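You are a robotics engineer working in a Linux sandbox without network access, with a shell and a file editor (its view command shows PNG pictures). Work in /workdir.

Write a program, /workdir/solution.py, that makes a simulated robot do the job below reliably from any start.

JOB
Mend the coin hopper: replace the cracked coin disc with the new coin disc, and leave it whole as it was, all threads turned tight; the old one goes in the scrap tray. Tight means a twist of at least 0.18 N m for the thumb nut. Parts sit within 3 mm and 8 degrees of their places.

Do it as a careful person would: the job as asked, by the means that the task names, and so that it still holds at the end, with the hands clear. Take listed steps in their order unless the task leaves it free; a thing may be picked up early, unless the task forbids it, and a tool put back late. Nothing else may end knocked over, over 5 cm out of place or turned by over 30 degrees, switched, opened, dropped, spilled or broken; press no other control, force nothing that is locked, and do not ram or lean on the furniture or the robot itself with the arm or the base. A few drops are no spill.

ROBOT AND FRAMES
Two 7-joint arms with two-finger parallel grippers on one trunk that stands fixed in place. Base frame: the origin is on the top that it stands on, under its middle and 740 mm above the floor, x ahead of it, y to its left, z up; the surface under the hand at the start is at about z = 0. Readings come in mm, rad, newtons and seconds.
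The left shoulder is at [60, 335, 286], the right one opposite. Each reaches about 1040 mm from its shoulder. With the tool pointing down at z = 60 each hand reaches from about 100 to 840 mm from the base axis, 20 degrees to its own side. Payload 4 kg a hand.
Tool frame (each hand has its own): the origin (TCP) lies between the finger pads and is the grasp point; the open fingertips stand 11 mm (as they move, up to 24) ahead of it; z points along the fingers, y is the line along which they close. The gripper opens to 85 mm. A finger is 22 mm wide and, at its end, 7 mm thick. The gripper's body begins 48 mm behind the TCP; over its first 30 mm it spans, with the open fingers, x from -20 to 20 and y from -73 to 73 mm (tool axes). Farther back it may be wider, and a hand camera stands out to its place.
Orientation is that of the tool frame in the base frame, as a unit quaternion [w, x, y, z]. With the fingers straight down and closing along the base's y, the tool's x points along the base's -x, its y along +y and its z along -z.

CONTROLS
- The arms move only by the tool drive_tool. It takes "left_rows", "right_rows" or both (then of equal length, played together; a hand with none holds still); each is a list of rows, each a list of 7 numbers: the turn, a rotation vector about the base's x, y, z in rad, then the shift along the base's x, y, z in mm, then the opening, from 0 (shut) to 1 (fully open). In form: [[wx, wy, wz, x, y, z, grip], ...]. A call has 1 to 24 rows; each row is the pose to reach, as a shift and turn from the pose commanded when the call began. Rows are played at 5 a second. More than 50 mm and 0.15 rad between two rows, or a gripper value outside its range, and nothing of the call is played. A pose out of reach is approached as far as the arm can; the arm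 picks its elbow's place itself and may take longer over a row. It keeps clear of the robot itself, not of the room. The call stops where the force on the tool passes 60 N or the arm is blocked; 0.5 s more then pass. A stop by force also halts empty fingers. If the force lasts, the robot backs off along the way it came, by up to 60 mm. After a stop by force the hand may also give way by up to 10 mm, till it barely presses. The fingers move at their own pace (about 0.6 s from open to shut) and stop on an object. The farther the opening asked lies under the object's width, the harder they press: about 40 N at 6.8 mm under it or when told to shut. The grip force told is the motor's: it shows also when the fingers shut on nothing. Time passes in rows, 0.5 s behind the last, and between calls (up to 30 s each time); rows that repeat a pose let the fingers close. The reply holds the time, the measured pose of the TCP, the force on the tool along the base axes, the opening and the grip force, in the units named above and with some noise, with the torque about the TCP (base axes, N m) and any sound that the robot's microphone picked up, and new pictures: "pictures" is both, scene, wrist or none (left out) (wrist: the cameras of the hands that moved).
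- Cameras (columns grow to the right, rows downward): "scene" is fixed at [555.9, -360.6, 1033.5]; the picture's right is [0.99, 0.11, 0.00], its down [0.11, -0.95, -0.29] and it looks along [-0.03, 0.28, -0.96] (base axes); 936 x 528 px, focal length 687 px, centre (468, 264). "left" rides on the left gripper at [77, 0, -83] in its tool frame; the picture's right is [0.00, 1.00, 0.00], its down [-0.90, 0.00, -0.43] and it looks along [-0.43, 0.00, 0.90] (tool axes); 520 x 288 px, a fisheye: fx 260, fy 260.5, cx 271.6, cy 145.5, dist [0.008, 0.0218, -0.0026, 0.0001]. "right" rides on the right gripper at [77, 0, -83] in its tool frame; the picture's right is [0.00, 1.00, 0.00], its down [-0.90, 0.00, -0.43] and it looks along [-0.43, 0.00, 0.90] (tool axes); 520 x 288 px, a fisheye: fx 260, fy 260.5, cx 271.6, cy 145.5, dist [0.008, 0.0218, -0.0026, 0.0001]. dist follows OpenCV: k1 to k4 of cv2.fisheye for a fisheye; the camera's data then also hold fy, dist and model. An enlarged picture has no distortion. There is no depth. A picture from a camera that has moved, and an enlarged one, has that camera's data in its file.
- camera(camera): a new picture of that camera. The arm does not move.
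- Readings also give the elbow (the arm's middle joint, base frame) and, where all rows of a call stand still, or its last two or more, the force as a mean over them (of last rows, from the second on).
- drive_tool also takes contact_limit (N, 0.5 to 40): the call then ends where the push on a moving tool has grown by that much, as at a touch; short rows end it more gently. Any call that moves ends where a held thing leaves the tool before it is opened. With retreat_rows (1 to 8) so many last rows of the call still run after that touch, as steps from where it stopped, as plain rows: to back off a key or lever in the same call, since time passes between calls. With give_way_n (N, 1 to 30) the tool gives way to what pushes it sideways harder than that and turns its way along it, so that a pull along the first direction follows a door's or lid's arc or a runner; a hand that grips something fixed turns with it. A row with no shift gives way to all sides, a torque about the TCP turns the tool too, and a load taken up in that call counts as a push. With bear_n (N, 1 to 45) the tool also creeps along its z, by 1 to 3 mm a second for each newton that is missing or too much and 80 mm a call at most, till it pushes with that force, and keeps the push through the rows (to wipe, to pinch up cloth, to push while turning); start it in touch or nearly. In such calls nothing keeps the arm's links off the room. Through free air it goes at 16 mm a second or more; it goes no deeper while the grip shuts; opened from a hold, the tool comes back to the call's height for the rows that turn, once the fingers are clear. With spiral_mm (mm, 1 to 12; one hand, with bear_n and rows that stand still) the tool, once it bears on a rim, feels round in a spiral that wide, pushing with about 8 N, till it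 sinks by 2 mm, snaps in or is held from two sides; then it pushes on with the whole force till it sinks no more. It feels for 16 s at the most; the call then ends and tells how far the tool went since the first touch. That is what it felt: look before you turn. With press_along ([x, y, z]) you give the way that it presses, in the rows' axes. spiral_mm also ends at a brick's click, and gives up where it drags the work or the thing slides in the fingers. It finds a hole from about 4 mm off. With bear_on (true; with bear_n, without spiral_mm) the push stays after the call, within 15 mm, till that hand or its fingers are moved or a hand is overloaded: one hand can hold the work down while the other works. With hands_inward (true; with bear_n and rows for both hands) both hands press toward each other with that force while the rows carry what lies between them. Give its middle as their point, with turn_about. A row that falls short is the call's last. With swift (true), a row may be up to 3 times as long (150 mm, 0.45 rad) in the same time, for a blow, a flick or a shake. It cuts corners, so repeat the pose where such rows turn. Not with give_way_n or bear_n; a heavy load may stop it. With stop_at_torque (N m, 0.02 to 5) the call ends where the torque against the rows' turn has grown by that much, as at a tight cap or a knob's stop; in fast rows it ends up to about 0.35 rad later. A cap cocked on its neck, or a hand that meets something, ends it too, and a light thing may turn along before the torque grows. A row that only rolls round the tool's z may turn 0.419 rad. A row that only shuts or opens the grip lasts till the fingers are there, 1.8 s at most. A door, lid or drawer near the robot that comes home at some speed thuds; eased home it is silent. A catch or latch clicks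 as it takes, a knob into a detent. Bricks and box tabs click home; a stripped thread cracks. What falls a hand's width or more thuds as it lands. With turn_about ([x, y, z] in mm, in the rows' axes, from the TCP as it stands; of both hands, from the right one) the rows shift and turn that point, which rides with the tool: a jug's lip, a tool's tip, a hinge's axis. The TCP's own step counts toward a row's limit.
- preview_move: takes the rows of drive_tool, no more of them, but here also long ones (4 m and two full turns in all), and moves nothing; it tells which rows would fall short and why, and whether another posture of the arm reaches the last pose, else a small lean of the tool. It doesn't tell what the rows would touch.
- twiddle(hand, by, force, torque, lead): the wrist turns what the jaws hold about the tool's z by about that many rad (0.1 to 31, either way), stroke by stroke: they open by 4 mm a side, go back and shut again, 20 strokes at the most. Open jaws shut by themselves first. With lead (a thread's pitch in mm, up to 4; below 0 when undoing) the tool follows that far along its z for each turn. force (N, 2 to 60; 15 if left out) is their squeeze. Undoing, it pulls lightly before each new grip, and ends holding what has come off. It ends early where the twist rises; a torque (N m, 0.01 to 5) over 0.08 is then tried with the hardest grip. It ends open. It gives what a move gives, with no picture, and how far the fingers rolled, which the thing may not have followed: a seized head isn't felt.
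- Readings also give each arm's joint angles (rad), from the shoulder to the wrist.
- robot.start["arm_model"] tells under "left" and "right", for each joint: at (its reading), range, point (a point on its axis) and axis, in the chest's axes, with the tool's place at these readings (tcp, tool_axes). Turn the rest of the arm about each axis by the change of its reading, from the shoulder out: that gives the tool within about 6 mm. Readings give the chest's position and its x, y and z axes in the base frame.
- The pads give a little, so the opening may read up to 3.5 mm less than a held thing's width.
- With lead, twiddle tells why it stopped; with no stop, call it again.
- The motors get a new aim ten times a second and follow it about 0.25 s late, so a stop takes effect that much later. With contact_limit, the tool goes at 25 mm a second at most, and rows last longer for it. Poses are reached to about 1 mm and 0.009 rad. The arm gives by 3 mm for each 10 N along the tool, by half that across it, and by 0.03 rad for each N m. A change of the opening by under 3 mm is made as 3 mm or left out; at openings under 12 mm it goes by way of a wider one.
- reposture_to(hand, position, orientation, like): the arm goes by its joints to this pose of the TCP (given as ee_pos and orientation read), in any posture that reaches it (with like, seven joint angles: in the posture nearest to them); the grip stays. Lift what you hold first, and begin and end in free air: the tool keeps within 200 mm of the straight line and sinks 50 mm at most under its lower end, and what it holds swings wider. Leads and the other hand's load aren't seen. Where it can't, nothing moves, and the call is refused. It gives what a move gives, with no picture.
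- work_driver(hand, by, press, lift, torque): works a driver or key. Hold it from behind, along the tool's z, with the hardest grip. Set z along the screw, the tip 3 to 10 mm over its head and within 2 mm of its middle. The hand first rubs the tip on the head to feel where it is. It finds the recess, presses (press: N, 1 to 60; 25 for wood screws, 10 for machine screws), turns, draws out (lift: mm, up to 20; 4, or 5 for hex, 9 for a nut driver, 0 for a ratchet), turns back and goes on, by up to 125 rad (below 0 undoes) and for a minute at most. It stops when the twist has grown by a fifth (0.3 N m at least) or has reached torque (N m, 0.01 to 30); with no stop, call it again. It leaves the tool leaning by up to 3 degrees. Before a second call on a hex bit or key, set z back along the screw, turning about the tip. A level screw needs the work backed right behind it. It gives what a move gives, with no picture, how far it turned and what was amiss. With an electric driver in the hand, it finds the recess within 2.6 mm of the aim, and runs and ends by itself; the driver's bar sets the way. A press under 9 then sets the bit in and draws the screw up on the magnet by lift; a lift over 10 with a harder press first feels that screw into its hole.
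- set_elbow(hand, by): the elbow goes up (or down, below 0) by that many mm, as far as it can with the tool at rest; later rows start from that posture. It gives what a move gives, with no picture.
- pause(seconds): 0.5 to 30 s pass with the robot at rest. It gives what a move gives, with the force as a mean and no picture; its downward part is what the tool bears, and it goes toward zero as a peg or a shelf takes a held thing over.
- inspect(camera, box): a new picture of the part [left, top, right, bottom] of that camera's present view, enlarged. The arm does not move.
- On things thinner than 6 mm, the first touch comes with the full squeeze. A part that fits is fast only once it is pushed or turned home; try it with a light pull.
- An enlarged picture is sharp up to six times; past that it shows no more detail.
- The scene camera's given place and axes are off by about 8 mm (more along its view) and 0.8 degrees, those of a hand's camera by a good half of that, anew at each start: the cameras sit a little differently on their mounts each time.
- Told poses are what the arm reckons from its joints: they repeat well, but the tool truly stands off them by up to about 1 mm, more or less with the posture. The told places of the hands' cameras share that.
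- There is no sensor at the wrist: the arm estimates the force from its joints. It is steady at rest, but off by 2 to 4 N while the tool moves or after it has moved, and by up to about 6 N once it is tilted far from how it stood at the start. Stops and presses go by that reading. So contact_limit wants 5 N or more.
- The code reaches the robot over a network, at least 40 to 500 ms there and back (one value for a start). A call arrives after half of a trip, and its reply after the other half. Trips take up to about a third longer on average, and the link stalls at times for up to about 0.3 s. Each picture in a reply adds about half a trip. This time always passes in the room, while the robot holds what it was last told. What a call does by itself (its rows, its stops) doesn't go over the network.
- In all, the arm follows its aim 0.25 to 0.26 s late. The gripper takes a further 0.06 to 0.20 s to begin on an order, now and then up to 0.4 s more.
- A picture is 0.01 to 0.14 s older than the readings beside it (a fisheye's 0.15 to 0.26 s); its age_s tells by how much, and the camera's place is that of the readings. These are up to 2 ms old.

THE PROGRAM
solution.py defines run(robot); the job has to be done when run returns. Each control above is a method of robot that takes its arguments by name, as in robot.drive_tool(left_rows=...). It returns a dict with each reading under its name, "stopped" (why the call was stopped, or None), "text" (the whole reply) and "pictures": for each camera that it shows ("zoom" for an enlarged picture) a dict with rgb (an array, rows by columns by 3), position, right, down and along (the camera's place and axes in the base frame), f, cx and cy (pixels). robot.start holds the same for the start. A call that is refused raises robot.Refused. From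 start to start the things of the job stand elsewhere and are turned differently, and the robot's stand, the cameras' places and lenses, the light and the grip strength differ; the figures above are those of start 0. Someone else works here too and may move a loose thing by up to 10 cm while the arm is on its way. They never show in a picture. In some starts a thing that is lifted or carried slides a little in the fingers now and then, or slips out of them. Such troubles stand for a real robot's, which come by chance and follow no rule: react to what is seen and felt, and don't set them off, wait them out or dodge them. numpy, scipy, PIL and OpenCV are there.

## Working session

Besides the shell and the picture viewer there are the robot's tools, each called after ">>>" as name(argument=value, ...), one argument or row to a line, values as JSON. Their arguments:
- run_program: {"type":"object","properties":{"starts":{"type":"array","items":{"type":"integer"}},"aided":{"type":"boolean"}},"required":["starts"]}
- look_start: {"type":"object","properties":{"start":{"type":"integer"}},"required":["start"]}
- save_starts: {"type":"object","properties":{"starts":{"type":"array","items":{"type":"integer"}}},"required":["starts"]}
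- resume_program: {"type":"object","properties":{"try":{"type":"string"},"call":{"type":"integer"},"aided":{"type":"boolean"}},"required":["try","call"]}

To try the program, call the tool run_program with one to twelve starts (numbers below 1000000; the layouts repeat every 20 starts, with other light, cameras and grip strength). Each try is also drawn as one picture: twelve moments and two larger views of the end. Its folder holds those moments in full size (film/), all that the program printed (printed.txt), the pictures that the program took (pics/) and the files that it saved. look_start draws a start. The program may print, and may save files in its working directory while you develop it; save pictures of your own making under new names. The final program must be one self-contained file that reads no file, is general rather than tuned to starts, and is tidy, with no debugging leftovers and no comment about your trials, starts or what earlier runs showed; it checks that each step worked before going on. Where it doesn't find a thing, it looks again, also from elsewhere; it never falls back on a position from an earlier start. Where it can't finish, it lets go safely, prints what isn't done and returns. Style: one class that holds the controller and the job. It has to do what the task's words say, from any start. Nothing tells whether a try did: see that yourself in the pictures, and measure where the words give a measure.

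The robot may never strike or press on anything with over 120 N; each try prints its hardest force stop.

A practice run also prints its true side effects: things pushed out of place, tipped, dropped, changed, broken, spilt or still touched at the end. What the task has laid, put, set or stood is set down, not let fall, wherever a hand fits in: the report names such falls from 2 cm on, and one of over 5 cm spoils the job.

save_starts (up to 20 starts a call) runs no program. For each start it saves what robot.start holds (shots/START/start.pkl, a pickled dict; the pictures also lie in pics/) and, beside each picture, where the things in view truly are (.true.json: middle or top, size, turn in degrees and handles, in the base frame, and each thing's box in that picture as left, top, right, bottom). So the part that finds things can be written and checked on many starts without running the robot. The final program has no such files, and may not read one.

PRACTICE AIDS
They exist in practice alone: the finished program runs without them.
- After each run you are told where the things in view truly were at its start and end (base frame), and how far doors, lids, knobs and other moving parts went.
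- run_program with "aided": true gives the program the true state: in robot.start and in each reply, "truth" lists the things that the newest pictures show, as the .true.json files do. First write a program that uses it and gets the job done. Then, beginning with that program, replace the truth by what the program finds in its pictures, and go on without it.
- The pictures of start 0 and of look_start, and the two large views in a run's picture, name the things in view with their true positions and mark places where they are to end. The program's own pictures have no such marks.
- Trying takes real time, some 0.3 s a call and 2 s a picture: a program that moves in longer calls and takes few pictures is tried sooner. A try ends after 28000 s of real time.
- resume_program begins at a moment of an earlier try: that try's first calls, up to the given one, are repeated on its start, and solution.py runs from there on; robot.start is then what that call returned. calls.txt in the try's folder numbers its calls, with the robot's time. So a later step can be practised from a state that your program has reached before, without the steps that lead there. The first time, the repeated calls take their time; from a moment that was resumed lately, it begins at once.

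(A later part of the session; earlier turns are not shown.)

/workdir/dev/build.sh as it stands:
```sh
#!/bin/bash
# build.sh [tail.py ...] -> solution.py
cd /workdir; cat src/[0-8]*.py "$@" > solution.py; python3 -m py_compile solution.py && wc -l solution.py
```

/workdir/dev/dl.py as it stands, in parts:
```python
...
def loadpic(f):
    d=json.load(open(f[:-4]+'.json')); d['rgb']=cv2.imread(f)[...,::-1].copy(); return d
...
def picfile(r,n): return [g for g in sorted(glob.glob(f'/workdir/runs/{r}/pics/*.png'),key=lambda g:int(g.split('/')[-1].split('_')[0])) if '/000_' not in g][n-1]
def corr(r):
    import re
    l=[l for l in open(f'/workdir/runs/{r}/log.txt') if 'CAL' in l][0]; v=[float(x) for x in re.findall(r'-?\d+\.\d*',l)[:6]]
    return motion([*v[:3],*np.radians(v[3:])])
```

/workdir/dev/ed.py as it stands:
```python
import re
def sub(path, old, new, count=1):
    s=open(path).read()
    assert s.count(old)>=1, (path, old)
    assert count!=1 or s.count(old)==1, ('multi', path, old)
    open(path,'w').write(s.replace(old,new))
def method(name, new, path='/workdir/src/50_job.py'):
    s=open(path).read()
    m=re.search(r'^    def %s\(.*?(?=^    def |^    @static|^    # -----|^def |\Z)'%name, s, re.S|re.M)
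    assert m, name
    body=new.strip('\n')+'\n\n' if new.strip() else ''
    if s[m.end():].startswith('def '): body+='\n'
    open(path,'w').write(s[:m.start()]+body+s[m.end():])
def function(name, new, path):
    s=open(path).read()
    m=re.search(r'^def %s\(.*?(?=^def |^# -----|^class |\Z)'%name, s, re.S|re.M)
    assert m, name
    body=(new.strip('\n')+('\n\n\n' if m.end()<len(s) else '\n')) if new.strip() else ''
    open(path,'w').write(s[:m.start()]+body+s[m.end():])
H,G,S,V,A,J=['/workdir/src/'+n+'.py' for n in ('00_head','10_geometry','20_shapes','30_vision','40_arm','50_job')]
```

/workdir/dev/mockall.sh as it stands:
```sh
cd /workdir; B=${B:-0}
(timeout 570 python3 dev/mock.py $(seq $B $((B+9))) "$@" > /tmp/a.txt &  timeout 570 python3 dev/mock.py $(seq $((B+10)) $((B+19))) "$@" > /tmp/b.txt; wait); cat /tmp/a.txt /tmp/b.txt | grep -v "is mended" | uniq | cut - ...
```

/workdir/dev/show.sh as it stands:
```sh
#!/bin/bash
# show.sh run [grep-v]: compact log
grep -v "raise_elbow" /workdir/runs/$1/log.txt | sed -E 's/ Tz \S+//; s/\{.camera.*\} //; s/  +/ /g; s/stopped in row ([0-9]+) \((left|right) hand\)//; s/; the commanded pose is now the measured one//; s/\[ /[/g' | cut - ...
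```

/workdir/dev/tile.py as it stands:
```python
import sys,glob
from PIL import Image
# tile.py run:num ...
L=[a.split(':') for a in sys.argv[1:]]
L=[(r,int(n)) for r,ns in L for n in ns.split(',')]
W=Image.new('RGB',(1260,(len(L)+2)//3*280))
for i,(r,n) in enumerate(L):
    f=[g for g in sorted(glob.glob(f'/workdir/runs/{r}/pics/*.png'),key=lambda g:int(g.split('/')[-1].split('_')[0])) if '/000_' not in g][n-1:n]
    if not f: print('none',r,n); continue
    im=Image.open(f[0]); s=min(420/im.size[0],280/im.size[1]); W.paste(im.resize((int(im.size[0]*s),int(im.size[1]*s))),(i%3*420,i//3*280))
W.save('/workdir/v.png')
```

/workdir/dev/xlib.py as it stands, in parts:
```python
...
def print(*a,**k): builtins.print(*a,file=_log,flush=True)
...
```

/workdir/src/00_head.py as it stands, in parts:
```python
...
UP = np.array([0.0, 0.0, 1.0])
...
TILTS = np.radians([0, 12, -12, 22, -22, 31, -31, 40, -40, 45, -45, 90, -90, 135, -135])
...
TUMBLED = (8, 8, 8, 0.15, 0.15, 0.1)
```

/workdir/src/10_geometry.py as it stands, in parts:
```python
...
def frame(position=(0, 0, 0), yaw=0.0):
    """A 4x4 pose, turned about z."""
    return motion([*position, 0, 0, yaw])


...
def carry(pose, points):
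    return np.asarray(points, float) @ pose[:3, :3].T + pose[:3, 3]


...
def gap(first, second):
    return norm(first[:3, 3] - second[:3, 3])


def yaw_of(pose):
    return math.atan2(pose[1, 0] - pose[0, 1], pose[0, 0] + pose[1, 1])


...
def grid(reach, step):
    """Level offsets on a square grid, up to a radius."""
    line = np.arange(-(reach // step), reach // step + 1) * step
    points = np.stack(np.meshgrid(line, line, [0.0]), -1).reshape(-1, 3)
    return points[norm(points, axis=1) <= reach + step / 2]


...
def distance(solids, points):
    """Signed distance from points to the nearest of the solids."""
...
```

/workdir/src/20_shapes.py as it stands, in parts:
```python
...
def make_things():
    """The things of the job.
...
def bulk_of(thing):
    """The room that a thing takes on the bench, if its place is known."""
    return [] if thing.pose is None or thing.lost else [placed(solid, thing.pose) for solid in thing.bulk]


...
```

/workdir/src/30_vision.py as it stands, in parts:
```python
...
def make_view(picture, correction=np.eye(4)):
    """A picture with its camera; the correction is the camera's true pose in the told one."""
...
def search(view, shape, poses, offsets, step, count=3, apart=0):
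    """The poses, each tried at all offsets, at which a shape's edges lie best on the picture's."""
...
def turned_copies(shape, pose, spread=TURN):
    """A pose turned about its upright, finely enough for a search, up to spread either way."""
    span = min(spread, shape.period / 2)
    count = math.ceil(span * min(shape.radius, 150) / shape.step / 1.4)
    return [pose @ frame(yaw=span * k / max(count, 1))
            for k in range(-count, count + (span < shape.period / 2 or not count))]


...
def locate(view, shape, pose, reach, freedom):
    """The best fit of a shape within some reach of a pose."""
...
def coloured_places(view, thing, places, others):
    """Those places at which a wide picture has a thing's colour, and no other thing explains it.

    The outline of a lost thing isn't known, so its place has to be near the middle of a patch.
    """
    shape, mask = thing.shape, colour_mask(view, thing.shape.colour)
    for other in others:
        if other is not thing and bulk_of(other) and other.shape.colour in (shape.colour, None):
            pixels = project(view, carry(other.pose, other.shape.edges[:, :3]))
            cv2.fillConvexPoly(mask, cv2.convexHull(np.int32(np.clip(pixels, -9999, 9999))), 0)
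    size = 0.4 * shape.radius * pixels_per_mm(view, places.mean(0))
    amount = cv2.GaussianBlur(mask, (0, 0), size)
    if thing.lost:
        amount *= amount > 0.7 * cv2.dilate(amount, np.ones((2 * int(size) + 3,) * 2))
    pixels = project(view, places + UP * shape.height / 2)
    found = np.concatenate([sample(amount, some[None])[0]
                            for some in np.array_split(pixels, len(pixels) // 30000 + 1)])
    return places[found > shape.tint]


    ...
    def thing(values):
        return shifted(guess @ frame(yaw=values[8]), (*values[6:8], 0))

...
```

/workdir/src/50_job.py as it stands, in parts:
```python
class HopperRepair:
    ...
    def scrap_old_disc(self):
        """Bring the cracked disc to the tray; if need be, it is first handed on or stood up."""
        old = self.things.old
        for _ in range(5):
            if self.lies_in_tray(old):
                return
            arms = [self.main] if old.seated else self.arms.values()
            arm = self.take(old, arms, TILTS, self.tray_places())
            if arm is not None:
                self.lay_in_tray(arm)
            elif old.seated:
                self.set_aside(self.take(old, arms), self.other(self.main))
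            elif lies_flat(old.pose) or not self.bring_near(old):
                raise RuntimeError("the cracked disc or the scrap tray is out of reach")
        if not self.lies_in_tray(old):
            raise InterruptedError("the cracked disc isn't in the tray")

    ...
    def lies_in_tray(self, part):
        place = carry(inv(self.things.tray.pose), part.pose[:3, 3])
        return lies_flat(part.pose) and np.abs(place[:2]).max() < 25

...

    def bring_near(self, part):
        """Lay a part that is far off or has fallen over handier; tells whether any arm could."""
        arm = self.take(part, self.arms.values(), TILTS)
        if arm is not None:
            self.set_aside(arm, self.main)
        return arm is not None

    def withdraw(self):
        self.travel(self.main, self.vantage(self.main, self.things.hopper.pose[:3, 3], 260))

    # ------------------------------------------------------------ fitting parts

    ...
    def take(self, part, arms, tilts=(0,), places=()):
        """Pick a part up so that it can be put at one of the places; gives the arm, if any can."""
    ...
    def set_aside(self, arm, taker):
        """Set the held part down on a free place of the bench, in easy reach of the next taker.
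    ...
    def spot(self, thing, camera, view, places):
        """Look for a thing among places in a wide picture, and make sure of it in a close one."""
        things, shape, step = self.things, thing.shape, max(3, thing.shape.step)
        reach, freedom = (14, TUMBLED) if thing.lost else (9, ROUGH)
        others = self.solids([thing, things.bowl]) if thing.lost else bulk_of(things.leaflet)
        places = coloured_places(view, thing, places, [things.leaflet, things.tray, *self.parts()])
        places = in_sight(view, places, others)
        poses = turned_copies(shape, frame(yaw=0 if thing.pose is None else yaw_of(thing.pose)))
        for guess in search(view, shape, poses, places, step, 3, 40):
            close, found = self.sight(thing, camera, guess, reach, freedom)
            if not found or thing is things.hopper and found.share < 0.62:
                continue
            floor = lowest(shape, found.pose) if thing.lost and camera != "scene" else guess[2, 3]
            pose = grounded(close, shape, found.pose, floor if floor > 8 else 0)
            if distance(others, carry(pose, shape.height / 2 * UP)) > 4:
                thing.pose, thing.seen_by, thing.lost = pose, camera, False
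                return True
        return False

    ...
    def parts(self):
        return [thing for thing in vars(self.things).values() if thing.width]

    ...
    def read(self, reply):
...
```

```bash
cd /workdir && cat > /tmp/e.py <<'E'
exec(open('/workdir/dev/ed.py').read())
method('bring_near','''    def bring_near(self, part):
        """Lay a part handier, or else a neighbour that bars it; tells whether any arm could."""
        near = [each for each in self.parts() if each is part or not each.seated
                and not self.lies_in_tray(each) and distance(bulk_of(each), part.pose[:3, 3]) < 60]
        for each in sorted(near, key=lambda each: gap(each.pose, part.pose)):
            arm = self.take(each, self.arms.values(), TILTS)
            if arm is not None:
                self.set_aside(arm, self.main)
                return True
        return False
''')
sub(J,'''            if distance(others, carry(pose, shape.height / 2 * UP)) > 4:
''','''            if distance(others, carry(pose, shape.height / 2 * UP)) > 8 - shape.radius / 3:
''')
E
python /tmp/e.py; grep -n "def bring_near" -A 13 src/50_job.py; bash dev/build.sh dev/tail.py; (B=60 bash dev/mockall.sh 2>&1 | tail -22 | cut -c1-200)
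```

```text
192:    def bring_near(self, part):
193-        """Lay a part handier, or else a neighbour that bars it; tells whether any arm could."""
194-        near = [each for each in self.parts() if each is part or not each.seated
195-                and not self.lies_in_tray(each) and distance(bulk_of(each), part.pose[:3, 3]) < 60]
196-        for each in sorted(near, key=lambda each: gap(each.pose, part.pose)):
197-            arm = self.take(each, self.arms.values(), TILTS)
198-            if arm is not None:
199-                self.set_aside(arm, self.main)
200-                return True
201-        return False
202-
203-    def withdraw(self):
204-        self.travel(self.main, self.vantage(self.main, self.things.hopper.pose[:3, 3], 260))
205-
1901 solution.py
== 60 right [27.1, 13.4] t 656 cpu 9 reach 16 parks ['[446. 257.]']
== 61 right [12.8, 12.6] t 680 cpu 7 leaf(38,129,r,10,0.2) reach 8 parks ['[452. 296.]']
== 62 right [14.5, 13.0] t 673 cpu 7 reach 16 parks ['[446. 257.]']
== 63 left [8.1, inf] t 645 cpu 8 leaf(31,1,r,5,0.1) reach 1 parks ['[ 454. -335.]']
== 64 left [6.0, 13.1] t 699 cpu 8 reach 15 parks ['[ 406. -524.]']
== 65 right [27.1, 12.9] t 669 cpu 8 reach 16 parks ['[446. 257.]'] view scrap tray 0.43
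      down right cracked coin disc [828. 148.] 40
== 66 right [inf, 10.6] t 868 cpu 10 leaf(30,177,r,7,-0.2) reach 8 parks ['[ 88. 728.]']
== 67 left [16.8, 25.8] t 926 cpu 9 leaf(33,188,l,10,0.1) reach (-32, 1, 'right') parks ['[  88. -728.]', '[  88. -728.]']
== 68 right [12.9, 6.2] t 705 cpu 8 reach 33 parks ['[446. 257.]']
== 69 right [14.2, 7.5] t 705 cpu 10 trunk(31,173,r,12,-0.1) leaf(26,125,r,10,-0.1) reach 7 parks ['[ 88. 728.]']
== 70 right [19.8, 6.1] t 688 cpu 9 reach 28 parks ['[446. 257.]']
== 71 left [12.8, 12.8] t 677 cpu 7 reach 9 parks ['[ 406. -524.]']
== 72 right [12.8, 6.7] t 687 cpu 7 leaf(35,271,r,1,-0.1) arm(26,271,r,17,-0.1) reach 16 parks ['[452. 296.]']
== 73 left [21.3, 32.8] t 987 cpu 16 trunk(28,284,l,0,0.1) leaf(16,455,l,0,0.0) reach -1 parks ['[  88. -728.]', '[  88. -728.]'] roll 3.09 right call 1 roll 3.06 right call 1
== 74 right [19.8, 6.0] t 698 cpu 9 reach 37 parks ['[446. 257.]']
== 75 left [13.3, 15.8] t 714 cpu 9 trunk(37,166,l,6,0.1) reach -1 parks ['[ 436. -219.]']
== 76 left [12.9, 12.9] t 674 cpu 8 reach 3 parks ['[ 446. -413.]']
== 77 right [12.9, 12.8] t 681 cpu 8 reach 9 parks ['[446. 257.]']
== 78 right [19.8, 18.6] t 658 cpu 9 reach 1 parks ['[446. 257.]', '[452. 296.]']
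== 79 right [inf, 25.9] t 873 cpu 11 trunk(16,229,r,13,-0.2) reach 30 parks ['[ 88. 728.]']
```

>>> run_program(
  starts=[226,240,241,243,244,246,247,249,253,255,257,259],
)

```text
start 226: the program ran to its end; ended at 1215 s after 548 calls; force stops 0; side effects: none; picture: runs/041_start226/film.png
truly, at the start (base frame, mm): coin disc middle [214.0, -79.0, 10.0], turned 80.0 degrees; stirrer middle [230.0, 150.0, 72.0], turned -90.0 degrees; hopper bowl middle [230.0, 150.0, 81.0], turned -90.0 degrees; spindle cap middle [230.0, 150.0, 89.0], turned -90.0 degrees; thumb nut middle [230.0, 238.0, 67.0], turned -90.0 degrees; thumb nut middle [230.0, 62.0, 67.0], turned -90.0 degrees; cracked coin disc middle [230.0, 150.0, 56.0], turned -90.0 degrees; scrap top [335.0, -233.0, 4.0], turned -107.0 degrees; coin hopper leaflet middle [417.0, 228.0, 133.0], turned -86.0 degrees; scrap tray middle [335.0, -233.0, 18.0], turned -107.0 degrees
truly, at the end (base frame, mm): coin disc middle [230.0, 150.0, 56.0], turned 90.0 degrees; stirrer middle [230.0, 150.0, 72.0], turned -90.0 degrees; hopper bowl middle [230.0, 150.0, 81.0], turned -90.0 degrees; spindle cap middle [230.0, 150.0, 89.0], turned -90.0 degrees; thumb nut middle [230.0, 238.0, 67.0], turned -77.0 degrees; thumb nut middle [230.0, 62.0, 67.0], turned -51.0 degrees; cracked coin disc middle [335.0, -232.0, 14.0], turned -137.0 degrees; scrap top [335.0, -233.0, 4.0], turned -107.0 degrees; coin hopper leaflet middle [417.0, 228.0, 133.0], turned -86.0 degrees
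The hopper is mended.
t 1214 calls 548 pics 81 cpu 74 main right

start 240: the program ran to its end; ended at 842 s after 374 calls; force stops 0; side effects: none; picture: runs/041_start240/film.png
truly, at the start (base frame, mm): coin disc middle [713.0, -104.0, 10.0], turned 101.0 degrees; stirrer middle [500.0, -20.0, 72.0], turned 0.0 degrees; hopper bowl middle [500.0, -20.0, 81.0], turned 0.0 degrees; spindle cap middle [500.0, -20.0, 89.0], turned 0.0 degrees; thumb nut middle [412.0, -20.0, 67.0], turned 0.0 degrees; thumb nut middle [588.0, -20.0, 67.0], turned 0.0 degrees; cracked coin disc middle [500.0, -20.0, 56.0], turned 0.0 degrees; scrap top [757.0, 100.0, 4.0], turned 23.0 degrees; coin hopper leaflet middle [409.0, 181.0, 133.0], turned -2.0 degrees; scrap tray middle [757.0, 100.0, 18.0], turned 23.0 degrees
truly, at the end (base frame, mm): coin disc middle [500.0, -20.0, 56.0], turned 90.0 degrees; stirrer middle [500.0, -20.0, 72.0], turned 0.0 degrees; hopper bowl middle [500.0, -20.0, 81.0], turned 0.0 degrees; spindle cap middle [500.0, -20.0, 89.0], turned 0.0 degrees; thumb nut middle [412.0, -20.0, 67.0], turned 69.0 degrees; thumb nut middle [588.0, -20.0, 67.0], turned 56.0 degrees; cracked coin disc middle [749.0, 96.0, 14.0], turned 23.0 degrees; scrap top [757.0, 100.0, 4.0], turned 23.0 degrees; coin hopper leaflet middle [409.0, 181.0, 133.0], turned -2.0 degrees; scrap tray middle [757.0, 100.0, 18.0], turned 23.0 degrees
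The hopper is mended.
t 842 calls 374 pics 56 cpu 53 main right

start 241: the program ran to its end; ended at 782 s after 380 calls; force stops 0; side effects: none; picture: runs/041_start241/film.png
truly, at the start (base frame, mm): coin disc middle [567.0, 58.0, 10.0], turned 40.0 degrees; stirrer middle [400.0, -20.0, 72.0], turned 0.0 degrees; hopper bowl middle [400.0, -20.0, 81.0], turned 0.0 degrees; spindle cap middle [400.0, -20.0, 89.0], turned 0.0 degrees; thumb nut middle [312.0, -20.0, 67.0], turned 0.0 degrees; thumb nut middle [488.0, -20.0, 67.0], turned 0.0 degrees; cracked coin disc middle [400.0, -20.0, 56.0], turned 0.0 degrees; scrap top [724.0, -44.0, 4.0], turned -26.0 degrees; coin hopper leaflet middle [455.0, 282.0, 133.0], turned -15.0 degrees; scrap tray middle [724.0, -44.0, 18.0], turned -26.0 degrees
truly, at the end (base frame, mm): coin disc middle [400.0, -20.0, 56.0], turned 90.0 degrees; stirrer middle [400.0, -20.0, 72.0], turned 0.0 degrees; hopper bowl middle [400.0, -20.0, 81.0], turned 0.0 degrees; spindle cap middle [400.0, -20.0, 89.0], turned 0.0 degrees; thumb nut middle [312.0, -20.0, 67.0], turned -136.0 degrees; thumb nut middle [488.0, -20.0, 67.0], turned 76.0 degrees; cracked coin disc middle [713.0, -47.0, 14.0], turned -26.0 degrees; scrap top [724.0, -44.0, 4.0], turned -26.0 degrees; coin hopper leaflet middle [455.0, 282.0, 133.0], turned -15.0 degrees; scrap tray middle [724.0, -44.0, 18.0], turned -26.0 degrees
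Trouble: the first thumb nut slipped out of the fingers.
The hopper is mended.
t 782 calls 380 pics 58 cpu 62 main right

start 243: the program ran to its end; ended at 961 s after 381 calls; force stops 0; side effects: none; picture: runs/041_start243/film.png
truly, at the start (base frame, mm): coin disc middle [430.0, -99.0, 10.0], turned -29.0 degrees; stirrer middle [600.0, 20.0, 72.0], turned -180.0 degrees; hopper bowl middle [600.0, 20.0, 81.0], turned -180.0 degrees; spindle cap middle [600.0, 20.0, 89.0], turned -180.0 degrees; thumb nut middle [688.0, 20.0, 67.0], turned -180.0 degrees; thumb nut middle [512.0, 20.0, 67.0], turned -180.0 degrees; cracked coin disc middle [600.0, 20.0, 56.0], turned 180.0 degrees; scrap top [255.0, 64.0, 4.0], turned 168.0 degrees; coin hopper leaflet middle [711.0, -293.0, 133.0], turned 175.0 degrees; scrap tray middle [255.0, 64.0, 18.0], turned 168.0 degrees
truly, at the end (base frame, mm): coin disc middle [600.0, 20.0, 56.0], turned 0.0 degrees; stirrer middle [600.0, 20.0, 72.0], turned 180.0 degrees; hopper bowl middle [599.0, 20.0, 81.0], turned -180.0 degrees; spindle cap middle [600.0, 20.0, 89.0], turned -180.0 degrees; thumb nut middle [688.0, 20.0, 67.0], turned -104.0 degrees; thumb nut middle [512.0, 20.0, 67.0], turned -143.0 degrees; cracked coin disc middle [255.0, 63.0, 14.0], turned 147.0 degrees; scrap top [255.0, 64.0, 4.0], turned 168.0 degrees; coin hopper leaflet middle [711.0, -293.0, 133.0], turned 175.0 degrees; scrap tray middle [255.0, 64.0, 18.0], turned 168.0 degrees
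The hopper is mended.
t 961 calls 381 pics 54 cpu 44 main left

start 244: the program ran to its end; ended at 767 s after 378 calls; force stops 0; side effects: none; picture: runs/041_start244/film.png
truly, at the start (base frame, mm): coin disc middle [492.0, -174.0, 10.0], turned 172.0 degrees; stirrer middle [400.0, -20.0, 72.0], turned 0.0 degrees; hopper bowl middle [400.0, -20.0, 81.0], turned 0.0 degrees; spindle cap middle [400.0, -20.0, 89.0], turned 0.0 degrees; thumb nut middle [312.0, -20.0, 67.0], turned 0.0 degrees; thumb nut middle [488.0, -20.0, 67.0], turned 0.0 degrees; cracked coin disc middle [400.0, -20.0, 56.0], turned 0.0 degrees; scrap top [675.0, 91.0, 4.0], turned 0.0 degrees; coin hopper leaflet middle [289.0, 172.0, 133.0], turned -1.0 degrees
truly, at the end (base frame, mm): coin disc middle [400.0, -20.0, 56.0], turned 180.0 degrees; stirrer middle [400.0, -20.0, 72.0], turned 0.0 degrees; hopper bowl middle [400.0, -21.0, 81.0], turned 0.0 degrees; spindle cap middle [400.0, -20.0, 89.0], turned 0.0 degrees; thumb nut middle [312.0, -20.0, 67.0], turned 167.0 degrees; thumb nut middle [488.0, -20.0, 67.0], turned 30.0 degrees; cracked coin disc middle [675.0, 91.0, 14.0], turned 0.0 degrees; scrap top [675.0, 91.0, 4.0], turned 0.0 degrees; coin hopper leaflet middle [289.0, 172.0, 133.0], turned -1.0 degrees; scrap tray middle [675.0, 91.0, 18.0], turned 0.0 degrees
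The hopper is mended.
t 767 calls 378 pics 53 cpu 45 main left

start 246: the program ran to its end; ended at 966 s after 515 calls; force stops 0; side effects: none; picture: runs/041_start246/film.png
truly, at the start (base frame, mm): coin disc middle [214.0, -79.0, 10.0], turned 80.0 degrees; stirrer middle [230.0, 150.0, 72.0], turned -90.0 degrees; hopper bowl middle [230.0, 150.0, 81.0], turned -90.0 degrees; spindle cap middle [230.0, 150.0, 89.0], turned -90.0 degrees; thumb nut middle [230.0, 238.0, 67.0], turned -90.0 degrees; thumb nut middle [230.0, 62.0, 67.0], turned -90.0 degrees; cracked coin disc middle [230.0, 150.0, 56.0], turned -90.0 degrees; scrap top [335.0, -232.0, 4.0], turned -107.0 degrees; coin hopper leaflet middle [417.0, 228.0, 133.0], turned -86.0 degrees; scrap tray middle [335.0, -232.0, 18.0], turned -107.0 degrees
truly, at the end (base frame, mm): coin disc middle [230.0, 150.0, 56.0], turned 90.0 degrees; stirrer middle [230.0, 150.0, 72.0], turned -90.0 degrees; hopper bowl middle [230.0, 151.0, 81.0], turned -90.0 degrees; spindle cap middle [230.0, 150.0, 89.0], turned -98.0 degrees; thumb nut middle [230.0, 238.0, 67.0], turned -83.0 degrees; thumb nut middle [230.0, 62.0, 67.0], turned -59.0 degrees; cracked coin disc middle [335.0, -233.0, 14.0], turned -137.0 degrees; scrap top [335.0, -232.0, 4.0], turned -107.0 degrees; coin hopper leaflet middle [417.0, 228.0, 133.0], turned -86.0 degrees
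The hopper is mended.
t 966 calls 515 pics 53 cpu 48 main right

start 247: the program ran to its end; ended at 1045 s after 506 calls; force stops 0; side effects: none; picture: runs/041_start247/film.png
truly, at the start (base frame, mm): coin disc middle [154.0, -219.0, 10.0], turned 38.0 degrees; stirrer middle [180.0, 0.0, 72.0], turned -90.0 degrees; hopper bowl middle [180.0, 0.0, 81.0], turned -90.0 degrees; spindle cap middle [180.0, 0.0, 89.0], turned -90.0 degrees; thumb nut middle [180.0, 88.0, 67.0], turned -90.0 degrees; thumb nut middle [180.0, -88.0, 67.0], turned -90.0 degrees; cracked coin disc middle [180.0, 0.0, 56.0], turned -90.0 degrees; scrap top [338.0, -316.0, 4.0], turned -88.0 degrees; coin hopper leaflet middle [484.0, -10.0, 133.0], turned -89.0 degrees; scrap tray middle [338.0, -316.0, 18.0], turned -88.0 degrees
truly, at the end (base frame, mm): coin disc middle [180.0, 0.0, 56.0], turned 0.0 degrees; stirrer middle [180.0, 0.0, 72.0], turned -90.0 degrees; hopper bowl middle [181.0, 0.0, 81.0], turned -90.0 degrees; spindle cap middle [180.0, 0.0, 89.0], turned -90.0 degrees; thumb nut middle [180.0, 88.0, 67.0], turned -34.0 degrees; thumb nut middle [180.0, -88.0, 67.0], turned -56.0 degrees; cracked coin disc middle [338.0, -309.0, 14.0], turned -98.0 degrees; scrap top [338.0, -316.0, 4.0], turned -88.0 degrees; coin hopper leaflet middle [484.0, -10.0, 133.0], turned -89.0 degrees; scrap tray middle [338.0, -316.0, 18.0], turned -88.0 degrees
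The hopper is mended.
t 1045 calls 506 pics 53 cpu 46 main left

start 249: the program ran to its end; ended at 955 s after 436 calls; force stops 0; side effects: none; picture: runs/041_start249/film.png
truly, at the start (base frame, mm): coin disc middle [125.0, 88.0, 10.0], turned -28.0 degrees; stirrer middle [280.0, 200.0, 72.0], turned -90.0 degrees; hopper bowl middle [280.0, 200.0, 81.0], turned -90.0 degrees; spindle cap middle [280.0, 200.0, 89.0], turned -90.0 degrees; thumb nut middle [280.0, 288.0, 67.0], turned -90.0 degrees; thumb nut middle [280.0, 112.0, 67.0], turned -90.0 degrees; cracked coin disc middle [280.0, 200.0, 56.0], turned -90.0 degrees; scrap top [295.0, -188.0, 4.0], turned -112.0 degrees; coin hopper leaflet middle [488.0, 287.0, 133.0], turned -92.0 degrees; scrap tray middle [295.0, -188.0, 18.0], turned -112.0 degrees
truly, at the end (base frame, mm): coin disc middle [280.0, 200.0, 56.0], turned 0.0 degrees; stirrer middle [280.0, 200.0, 72.0], turned -90.0 degrees; hopper bowl middle [281.0, 201.0, 81.0], turned -90.0 degrees; spindle cap middle [280.0, 200.0, 89.0], turned -86.0 degrees; thumb nut middle [280.0, 288.0, 67.0], turned 82.0 degrees; thumb nut middle [280.0, 112.0, 67.0], turned 30.0 degrees; cracked coin disc middle [296.0, -188.0, 14.0], turned -122.0 degrees; scrap top [295.0, -188.0, 4.0], turned -112.0 degrees; coin hopper leaflet middle [488.0, 287.0, 133.0], turned -92.0 degrees
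The hopper is mended.
t 955 calls 436 pics 53 cpu 46 main right

start 253: the program ran to its end; ended at 966 s after 537 calls; force stops 0; side effects: none; picture: runs/041_start253/film.png
truly, at the start (base frame, mm): coin disc middle [211.0, -268.0, 10.0], turned 58.0 degrees; stirrer middle [180.0, 0.0, 72.0], turned -90.0 degrees; hopper bowl middle [180.0, 0.0, 81.0], turned -90.0 degrees; spindle cap middle [180.0, 0.0, 89.0], turned -90.0 degrees; thumb nut middle [180.0, 88.0, 67.0], turned -90.0 degrees; thumb nut middle [180.0, -88.0, 67.0], turned -90.0 degrees; cracked coin disc middle [180.0, 0.0, 56.0], turned -90.0 degrees; scrap top [19.0, -157.0, 4.0], turned 71.0 degrees; coin hopper leaflet middle [468.0, 68.0, 133.0], turned -82.0 degrees
truly, at the end (base frame, mm): coin disc middle [180.0, -1.0, 56.0], turned 90.0 degrees; stirrer middle [180.0, 0.0, 72.0], turned -90.0 degrees; hopper bowl middle [180.0, 0.0, 81.0], turned -90.0 degrees; spindle cap middle [180.0, 0.0, 89.0], turned -90.0 degrees; thumb nut middle [180.0, 88.0, 67.0], turned -69.0 degrees; thumb nut middle [180.0, -88.0, 67.0], turned -26.0 degrees; cracked coin disc middle [23.0, -160.0, 14.0], turned -39.0 degrees; scrap top [19.0, -157.0, 4.0], turned 71.0 degrees; scrap tray middle [19.0, -157.0, 18.0], turned 71.0 degrees; coin hopper leaflet middle [468.0, 68.0, 133.0], turned -82.0 degrees
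The hopper is mended.
t 966 calls 537 pics 53 cpu 56 main left

start 255: the program ran to its end; ended at 759 s after 376 calls; force stops 0; side effects: none; picture: runs/041_start255/film.png
truly, at the start (base frame, mm): coin disc middle [156.0, 46.0, 10.0], turned 170.0 degrees; stirrer middle [339.0, 156.0, 72.0], turned -135.0 degrees; hopper bowl middle [339.0, 156.0, 81.0], turned -135.0 degrees; spindle cap middle [339.0, 156.0, 89.0], turned -135.0 degrees; thumb nut middle [402.0, 218.0, 67.0], turned -135.0 degrees; thumb nut middle [277.0, 93.0, 67.0], turned -135.0 degrees; cracked coin disc middle [339.0, 156.0, 56.0], turned -135.0 degrees; scrap top [79.0, -120.0, 4.0], turned -150.0 degrees; coin hopper leaflet middle [503.0, 10.0, 133.0], turned -142.0 degrees
truly, at the end (base frame, mm): coin disc middle [340.0, 156.0, 56.0], turned -135.0 degrees; stirrer middle [339.0, 156.0, 72.0], turned -135.0 degrees; hopper bowl middle [340.0, 156.0, 81.0], turned -135.0 degrees; spindle cap middle [339.0, 156.0, 89.0], turned -135.0 degrees; thumb nut middle [402.0, 218.0, 67.0], turned 80.0 degrees; thumb nut middle [277.0, 93.0, 67.0], turned -154.0 degrees; cracked coin disc middle [72.0, -123.0, 14.0], turned -130.0 degrees; scrap top [79.0, -120.0, 4.0], turned -150.0 degrees; coin hopper leaflet middle [503.0, 10.0, 133.0], turned -142.0 degrees
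The hopper is mended.
t 759 calls 376 pics 53 cpu 47 main left

start 257: the program ran to its end; ended at 811 s after 379 calls; force stops 0; side effects: none; picture: runs/041_start257/film.png
truly, at the start (base frame, mm): coin disc middle [619.0, -60.0, 10.0], turned 91.0 degrees; stirrer middle [400.0, -20.0, 72.0], turned 0.0 degrees; hopper bowl middle [400.0, -20.0, 81.0], turned 0.0 degrees; spindle cap middle [400.0, -20.0, 89.0], turned 0.0 degrees; thumb nut middle [312.0, -20.0, 67.0], turned 0.0 degrees; thumb nut middle [488.0, -20.0, 67.0], turned 0.0 degrees; cracked coin disc middle [400.0, -20.0, 56.0], turned 0.0 degrees; scrap top [770.0, -24.0, 4.0], turned -21.0 degrees; coin hopper leaflet middle [406.0, 244.0, 133.0], turned 15.0 degrees
truly, at the end (base frame, mm): coin disc middle [400.0, -20.0, 56.0], turned 90.0 degrees; stirrer middle [400.0, -20.0, 72.0], turned 0.0 degrees; hopper bowl middle [400.0, -20.0, 81.0], turned 0.0 degrees; spindle cap middle [400.0, -20.0, 89.0], turned 0.0 degrees; thumb nut middle [312.0, -20.0, 67.0], turned -101.0 degrees; thumb nut middle [488.0, -20.0, 67.0], turned 65.0 degrees; cracked coin disc middle [763.0, -20.0, 14.0], turned -1.0 degrees; scrap top [770.0, -24.0, 4.0], turned -21.0 degrees; coin hopper leaflet middle [406.0, 244.0, 133.0], turned 15.0 degrees; scrap tray middle [770.0, -24.0, 18.0], turned -21.0 degrees
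The hopper is mended.
t 811 calls 379 pics 53 cpu 45 main right

start 259: the program ran to its end; ended at 1089 s after 558 calls; force stops 0; side effects: none; picture: runs/041_start259/film.png
truly, at the start (base frame, mm): coin disc middle [110.0, 24.0, 10.0], turned -173.0 degrees; stirrer middle [230.0, 150.0, 72.0], turned -90.0 degrees; hopper bowl middle [230.0, 150.0, 81.0], turned -90.0 degrees; spindle cap middle [230.0, 150.0, 89.0], turned -90.0 degrees; thumb nut middle [230.0, 238.0, 67.0], turned -90.0 degrees; thumb nut middle [230.0, 62.0, 67.0], turned -90.0 degrees; cracked coin disc middle [230.0, 150.0, 56.0], turned -90.0 degrees; scrap top [224.0, -189.0, 4.0], turned -111.0 degrees; coin hopper leaflet middle [563.0, 191.0, 133.0], turned -89.0 degrees; scrap tray middle [224.0, -189.0, 18.0], turned -111.0 degrees
truly, at the end (base frame, mm): coin disc middle [230.0, 150.0, 56.0], turned 180.0 degrees; stirrer middle [230.0, 151.0, 72.0], turned -90.0 degrees; hopper bowl middle [231.0, 150.0, 81.0], turned -90.0 degrees; spindle cap middle [230.0, 150.0, 89.0], turned -90.0 degrees; thumb nut middle [230.0, 238.0, 67.0], turned -40.0 degrees; thumb nut middle [230.0, 62.0, 67.0], turned -31.0 degrees; cracked coin disc middle [225.0, -189.0, 14.0], turned -141.0 degrees; scrap top [224.0, -189.0, 4.0], turned -111.0 degrees; coin hopper leaflet middle [563.0, 191.0, 133.0], turned -89.0 degrees
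The hopper is mended.
t 1089 calls 558 pics 71 cpu 154 main right
```

```bash
cd /workdir && cp -r src src_bak_041 && for r in runs/041_*; do echo -n "$r $(grep -c 'TWIST True' $r/log.txt)/$(grep -c 'TWIST False' $r/log.txt) NONE $(grep -c NONE $r/log.txt); "; done; echo; W=170 bash dev/show.sh 041_start259 | grep -E -B1 'NONE' | grep -v '^--' | head -40
```

```text
runs/041_start226 4/0 NONE 16; runs/041_start240 4/0 NONE 1; runs/041_start241 4/0 NONE 1; runs/041_start243 4/0 NONE 0; runs/041_start244 4/0 NONE 0; runs/041_start246 4/0 NONE 0; runs/041_start247 4/0 NONE 0; runs/041_start249 4/0 NONE 0; runs/041_start253 4/0 NONE 0; runs/041_start255 4/0 NONE 0; runs/041_start257 4/0 NONE 0; runs/041_start259 4/0 NONE 10; 
335 inspect measure/sight/zoom pic 48
 SIGHT bowl share 0.11/0.62 cpu 0.9 NONE
337 inspect spot/sight/zoom pic 50
 SIGHT bowl share 0.27/0.71 cpu 11.1 NONE
338 inspect spot/sight/zoom pic 51
 SIGHT bowl share 0.16/0.72 cpu 10.5 NONE
339 inspect spot/sight/zoom pic 52
 SIGHT bowl share 0.17/0.66 cpu 11.0 NONE
341 inspect spot/sight/zoom pic 54
 SIGHT bowl share 0.24/0.92 cpu 8.3 NONE
342 inspect spot/sight/zoom pic 55
 SIGHT bowl share 0.15/0.92 cpu 8.2 NONE
343 inspect spot/sight/zoom pic 56
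 SIGHT bowl share 0.15/0.93 cpu 8.2 NONE
346 inspect spot/sight/zoom pic 58
 SIGHT bowl share 0.28/0.92 cpu 10.9 NONE
347 inspect spot/sight/zoom pic 59
 SIGHT bowl share 0.32/0.69 cpu 11.5 NONE
348 inspect spot/sight/zoom pic 60
 SIGHT bowl share 0.26/0.84 cpu 11.1 NONE
```

```bash
cd /workdir && W=170 bash dev/show.sh 041_start259 | sed -n '/^334 /,/^356 /p' | cut -c1-150; python dev/tile.py 041_start259:48,49,50,53,54,57,58,61,62
```

```text
334 580s r travel/take_route/follow 3 [382.2 -158.1 100. ] r0.49 l0.00 sw-0.06 j0.6,0.4,0.1 e [-0.2 0.7 -6. ] F [-0.8, 2.0, 0.3] w 22.0 g 0.1 
335 inspect measure/sight/zoom pic 48
 SIGHT bowl share 0.11/0.62 cpu 0.9 NONE
336 camera take/find/picture pic 49
337 inspect spot/sight/zoom pic 50
 SIGHT bowl share 0.27/0.71 cpu 11.1 NONE
338 inspect spot/sight/zoom pic 51
 SIGHT bowl share 0.16/0.72 cpu 10.5 NONE
339 inspect spot/sight/zoom pic 52
 SIGHT bowl share 0.17/0.66 cpu 11.0 NONE
340 camera take/find/picture pic 53
341 inspect spot/sight/zoom pic 54
 SIGHT bowl share 0.24/0.92 cpu 8.3 NONE
342 inspect spot/sight/zoom pic 55
 SIGHT bowl share 0.15/0.92 cpu 8.2 NONE
343 inspect spot/sight/zoom pic 56
 SIGHT bowl share 0.15/0.93 cpu 8.2 NONE
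344 645s r travel/take_route/follow 7 [423. -184.8 236.4] r-0.00 l0.00 sw-0.10 j0.6,0.3,0.3 e [-0.1 0.5 -3.6] F [-0.6, 1.5, -0.3] w 85.1 g 0.1 
345 camera take/find/picture pic 57
346 inspect spot/sight/zoom pic 58
 SIGHT bowl share 0.28/0.92 cpu 10.9 NONE
347 inspect spot/sight/zoom pic 59
 SIGHT bowl share 0.32/0.69 cpu 11.5 NONE
348 inspect spot/sight/zoom pic 60
 SIGHT bowl share 0.26/0.84 cpu 11.1 NONE
349 camera take/find/picture pic 61
350 inspect spot/sight/zoom pic 62
 SIGHT bowl share 0.83/0.92 cpu 8.3 [477.5 -133.7 -6.4] -122.3 lean 0.1 
351 693s r travel/take_route/follow 7 [433.7 -105.8 103.1] r0.46 l0.00 sw-0.07 j0.6,0.6,0.1 e [0.2 0.7 -2.9] F [-1.4, 1.3, -1.1] w 21.7 g 0.1 
352 inspect measure/sight/zoom pic 63
 SIGHT bowl share 0.84/0.62 cpu 1.0 [475.4 -133.5 -0. ] -122.7 lean 0.0 
353 695s r take/descend/slide 2 [435.2 -107.4 87.3] r0.46 l0.00 sw-0.07 j0.6,0.6,0.1 e [0.7 -0.1 -1.7] F [-1.9, 1.1, -1.3] w 21.7 g 0.0 
354 697s r descend/lower/slide 7 {'contact_limit': 8} [434.4 -107.9 60.2] r0.46 l0.00 sw-0.06 j0.6,0.6,0.1 e [-0.1 -0.6 -0.8] F [-0.8, 1.1, -0.7] w 21
355 698s r descend/settle/slide 2 [434.2 -107.9 60.2] r0.46 l0.00 sw-0.07 j0.6,0.6,0.1 e [-0.3 -0.6 -0.8] F [-0.8, 1.0, -0.7] w 21.7 g 0.0 
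356 700s r descend/settle/slide 2 [433.9 -106.5 60.5] r0.45 l0.00 sw-0.06 j0.6,0.6,0.1 e [-0.6 0.8 -0.5] F [-0.3, 0.7, -0.5] w 21.7 g 0.1 
```

View /workdir/v.png

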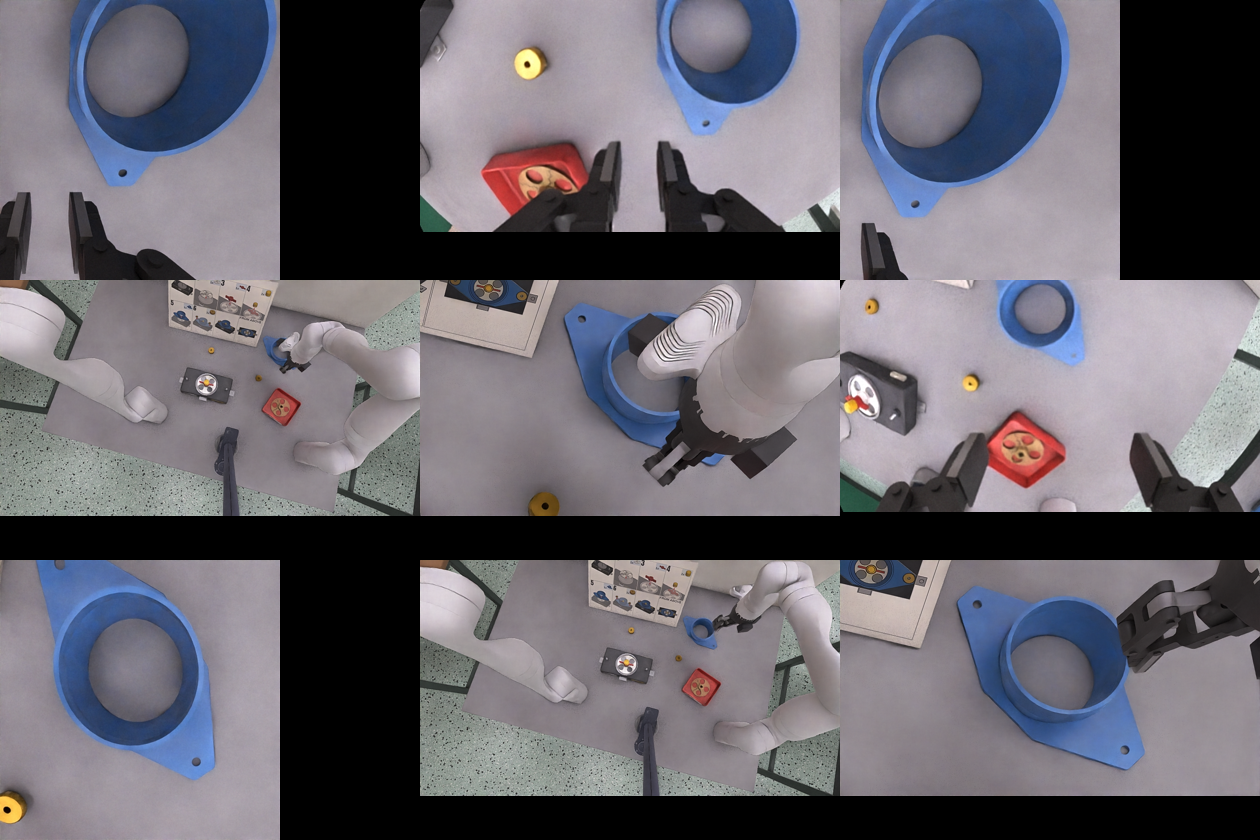

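```bash
cd /workdir && cat > /tmp/e.py <<'E'
exec(open('/workdir/dev/ed.py').read())
sub(V,'''    The outline of a lost thing isn't known, so its place has to be near the middle of a patch.''','''    A small thing that is lost may show any outline, so its place has to be near a patch's middle.''')
sub(V,'''    if thing.lost:
        amount *=''','''    if thing.lost and thing.kind != "bowl":
        amount *=''')
E
python /tmp/e.py; cat > /tmp/t.py <<'E'
exec(open('/workdir/dev/dl.py').read())
T=make_things(); b=T.bowl; b.lost=True; r='041_start259'
for n,z in((49,50),(57,58)):
    v=make_view(loadpic(picfile(r,n)),corr(r)); pl=coloured_places(v,b,grid(300,3)+(450,-130,0),[])
    g=search(v,b.shape,turned_copies(b.shape,frame(yaw=-2.1)),pl,3,3,40); print([(x[:2,3],round(math.degrees(yaw_of(x)))) for x in g])
    f=locate(make_view(loadpic(picfile(r,z)),corr(r)),b.shape,g[0],14,TUMBLED); print(f.share,f.pose[:3,3])
E
python /tmp/t.py;  W=170 bash dev/show.sh 041_start226 | grep -E 'SIGHT|LEAFLET|>>>' | head -32 | cut -c1-90 | paste - - 
```

```text
[(array([ 474., -133.]), -120), (array([ 462., -181.]), -102), (array([ 558., -181.]), -173)]
0.8854166666666666 [ 475.36 -133.35   -0.06]
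[(array([ 477., -133.]), -123), (array([ 447., -160.]), -153), (array([ 507., -160.]), -40)]
0.8952879581151832 [ 475.91 -133.26    0.38]
 SIGHT hopper share 0.39/0.73 cpu 1.8 NONE	 SIGHT hopper share 0.26/0.91 cpu 1.8 NONE
 SIGHT hopper share 0.18/0.73 cpu 1.7 NONE	 SIGHT hopper share 0.66/0.81 cpu 1.9 [222.4 144.7 11.8] -90.2 lean 0.9 
 LEAFLET True [np.float64(0.6722689075630253), np.float64(0.6878612716763006)] [321.8 216.	>>> Done: find the hopper.
 SIGHT new coin disc share 0.75/1.03 cpu 0.5 [204.7 -83.9 8.9] -10.3 lean 0.8 	 SIGHT scrap tray share 0.43/1.01 cpu 0.2 NONE
 SIGHT scrap tray share 0.25/0.99 cpu 0.2 NONE	 SIGHT scrap tray share 0.18/1.01 cpu 0.2 NONE
 SIGHT hopper share 0.94/0.82 cpu 3.2 [232.1 148.3 -2.7] -90.2 lean 0.3 	 SIGHT hopper share 0.92/0.77 cpu 1.8 [229.5 149.6 0.2] -90.2 lean 0.1 
 SIGHT hopper share 0.94/0.81 cpu 1.7 [230.9 150.2 -0.1] -90.2 lean 0.1 	 SIGHT hopper share 0.96/0.80 cpu 1.8 [230.2 149.8 0.1] -90.2 lean 0.1 
>>> Done: calibrate the hand camera.	 SIGHT scrap tray share 0.44/1.01 cpu 0.2 NONE
 SIGHT scrap tray share 0.22/0.99 cpu 0.2 NONE	 SIGHT scrap tray share 0.22/1.00 cpu 0.2 NONE
 SIGHT scrap tray share 0.44/1.01 cpu 0.2 NONE	 SIGHT scrap tray share 0.26/0.99 cpu 0.2 NONE
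 SIGHT scrap tray share 0.22/1.00 cpu 0.2 NONE	 SIGHT scrap tray share 0.42/1.01 cpu 0.2 NONE
 SIGHT scrap tray share 0.25/0.99 cpu 0.2 NONE	 SIGHT scrap tray share 0.23/1.01 cpu 0.2 NONE
 SIGHT scrap tray share 0.77/0.61 cpu 0.5 [345.7 -244.9 -8. ] -17.4 lean 0.4 	>>> Done: find the new disc and the tray.
 SIGHT first thumb nut share 0.98/0.62 cpu 0.3 [230.4 61.5 57.2] -90.0 lean 0.1 	 SIGHT first thumb nut share 0.94/0.62 cpu 0.3 [326.1 -89.8 -0. ] 111.3 lean 0.0 
>>> Done: take off the first thumb nut.	 SIGHT second thumb nut share 0.95/0.62 cpu 0.3 [230.3 237.5 57.1] -90.0 lean 0.3 
 SIGHT second thumb nut share 0.92/0.62 cpu 0.3 [230.6 342.4 -0. ] 110.2 lean 0.0 	>>> Done: take off the second thumb nut.
```

```bash
cd /workdir && grep -B1 -E 'SIGHT (scrap|hopper)' runs/041_start226/log.txt | grep -oE 'pic [0-9]+|share \S+' | paste - - | tr '\n' ';'; python dev/tile.py 041_start226:1,4,10,11,13,25
```

```text
pic 4	share 0.39/0.73;pic 5	share 0.26/0.91;pic 6	share 0.18/0.73;pic 10	share 0.66/0.81;pic 13	share 0.43/1.01;pic 14	share 0.25/0.99;pic 15	share 0.18/1.01;pic 16	share 0.94/0.82;pic 17	share 0.92/0.77;pic 18	share 0.94/0.81;pic 19	share 0.96/0.80;pic 22	share 0.44/1.01;pic 23	share 0.22/0.99;pic 24	share 0.22/1.00;pic 27	share 0.44/1.01;pic 28	share 0.26/0.99;pic 29	share 0.22/1.00;pic 32	share 0.42/1.01;pic 33	share 0.25/0.99;pic 34	share 0.23/1.01;pic 36	share 0.77/0.61;pic 57	share 0.75/0.68;pic 60	share 0.68/0.78;
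```

View /workdir/v.png

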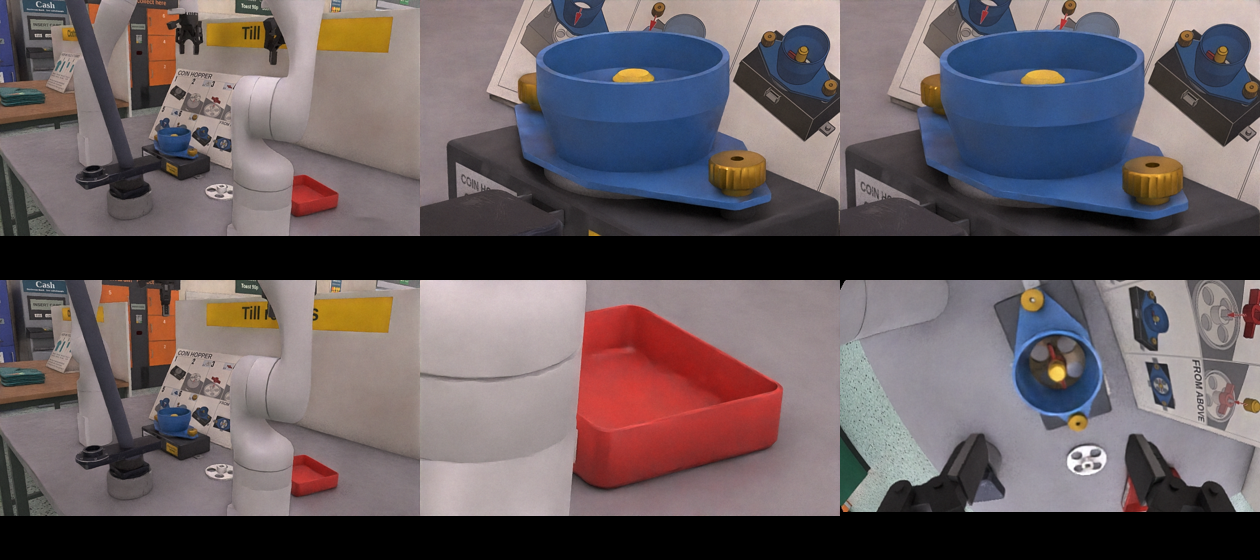

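>>> save_starts(
  starts=[260,261,262,263,264,265,266,267,268,269,270,271,272,273,274,275,276,277,278,279],
)

```text
shots/260: start.pkl, pics/000_scene.true.json, pics/000_right.true.json, pics/000_left.true.json
shots/261: start.pkl, pics/000_scene.true.json, pics/000_right.true.json, pics/000_left.true.json
shots/262: start.pkl, pics/000_scene.true.json, pics/000_right.true.json, pics/000_left.true.json
shots/263: start.pkl, pics/000_scene.true.json, pics/000_right.true.json, pics/000_left.true.json
shots/264: start.pkl, pics/000_scene.true.json, pics/000_right.true.json, pics/000_left.true.json
shots/265: start.pkl, pics/000_scene.true.json, pics/000_right.true.json, pics/000_left.true.json
shots/266: start.pkl, pics/000_scene.true.json, pics/000_right.true.json, pics/000_left.true.json
shots/267: start.pkl, pics/000_scene.true.json, pics/000_right.true.json, pics/000_left.true.json
shots/268: start.pkl, pics/000_scene.true.json, pics/000_right.true.json, pics/000_left.true.json
shots/269: start.pkl, pics/000_scene.true.json, pics/000_right.true.json, pics/000_left.true.json
shots/270: start.pkl, pics/000_scene.true.json, pics/000_right.true.json, pics/000_left.true.json
shots/271: start.pkl, pics/000_scene.true.json, pics/000_right.true.json, pics/000_left.true.json
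shots/272: start.pkl, pics/000_scene.true.json, pics/000_right.true.json, pics/000_left.true.json
shots/273: start.pkl, pics/000_scene.true.json, pics/000_right.true.json, pics/000_left.true.json
shots/274: start.pkl, pics/000_scene.true.json, pics/000_right.true.json, pics/000_left.true.json
shots/275: start.pkl, pics/000_scene.true.json, pics/000_right.true.json, pics/000_left.true.json
shots/276: start.pkl, pics/000_scene.true.json, pics/000_right.true.json, pics/000_left.true.json
shots/277: start.pkl, pics/000_scene.true.json, pics/000_right.true.json, pics/000_left.true.json
shots/278: start.pkl, pics/000_scene.true.json, pics/000_right.true.json, pics/000_left.true.json
shots/279: start.pkl, pics/000_scene.true.json, pics/000_right.true.json, pics/000_left.true.json
```

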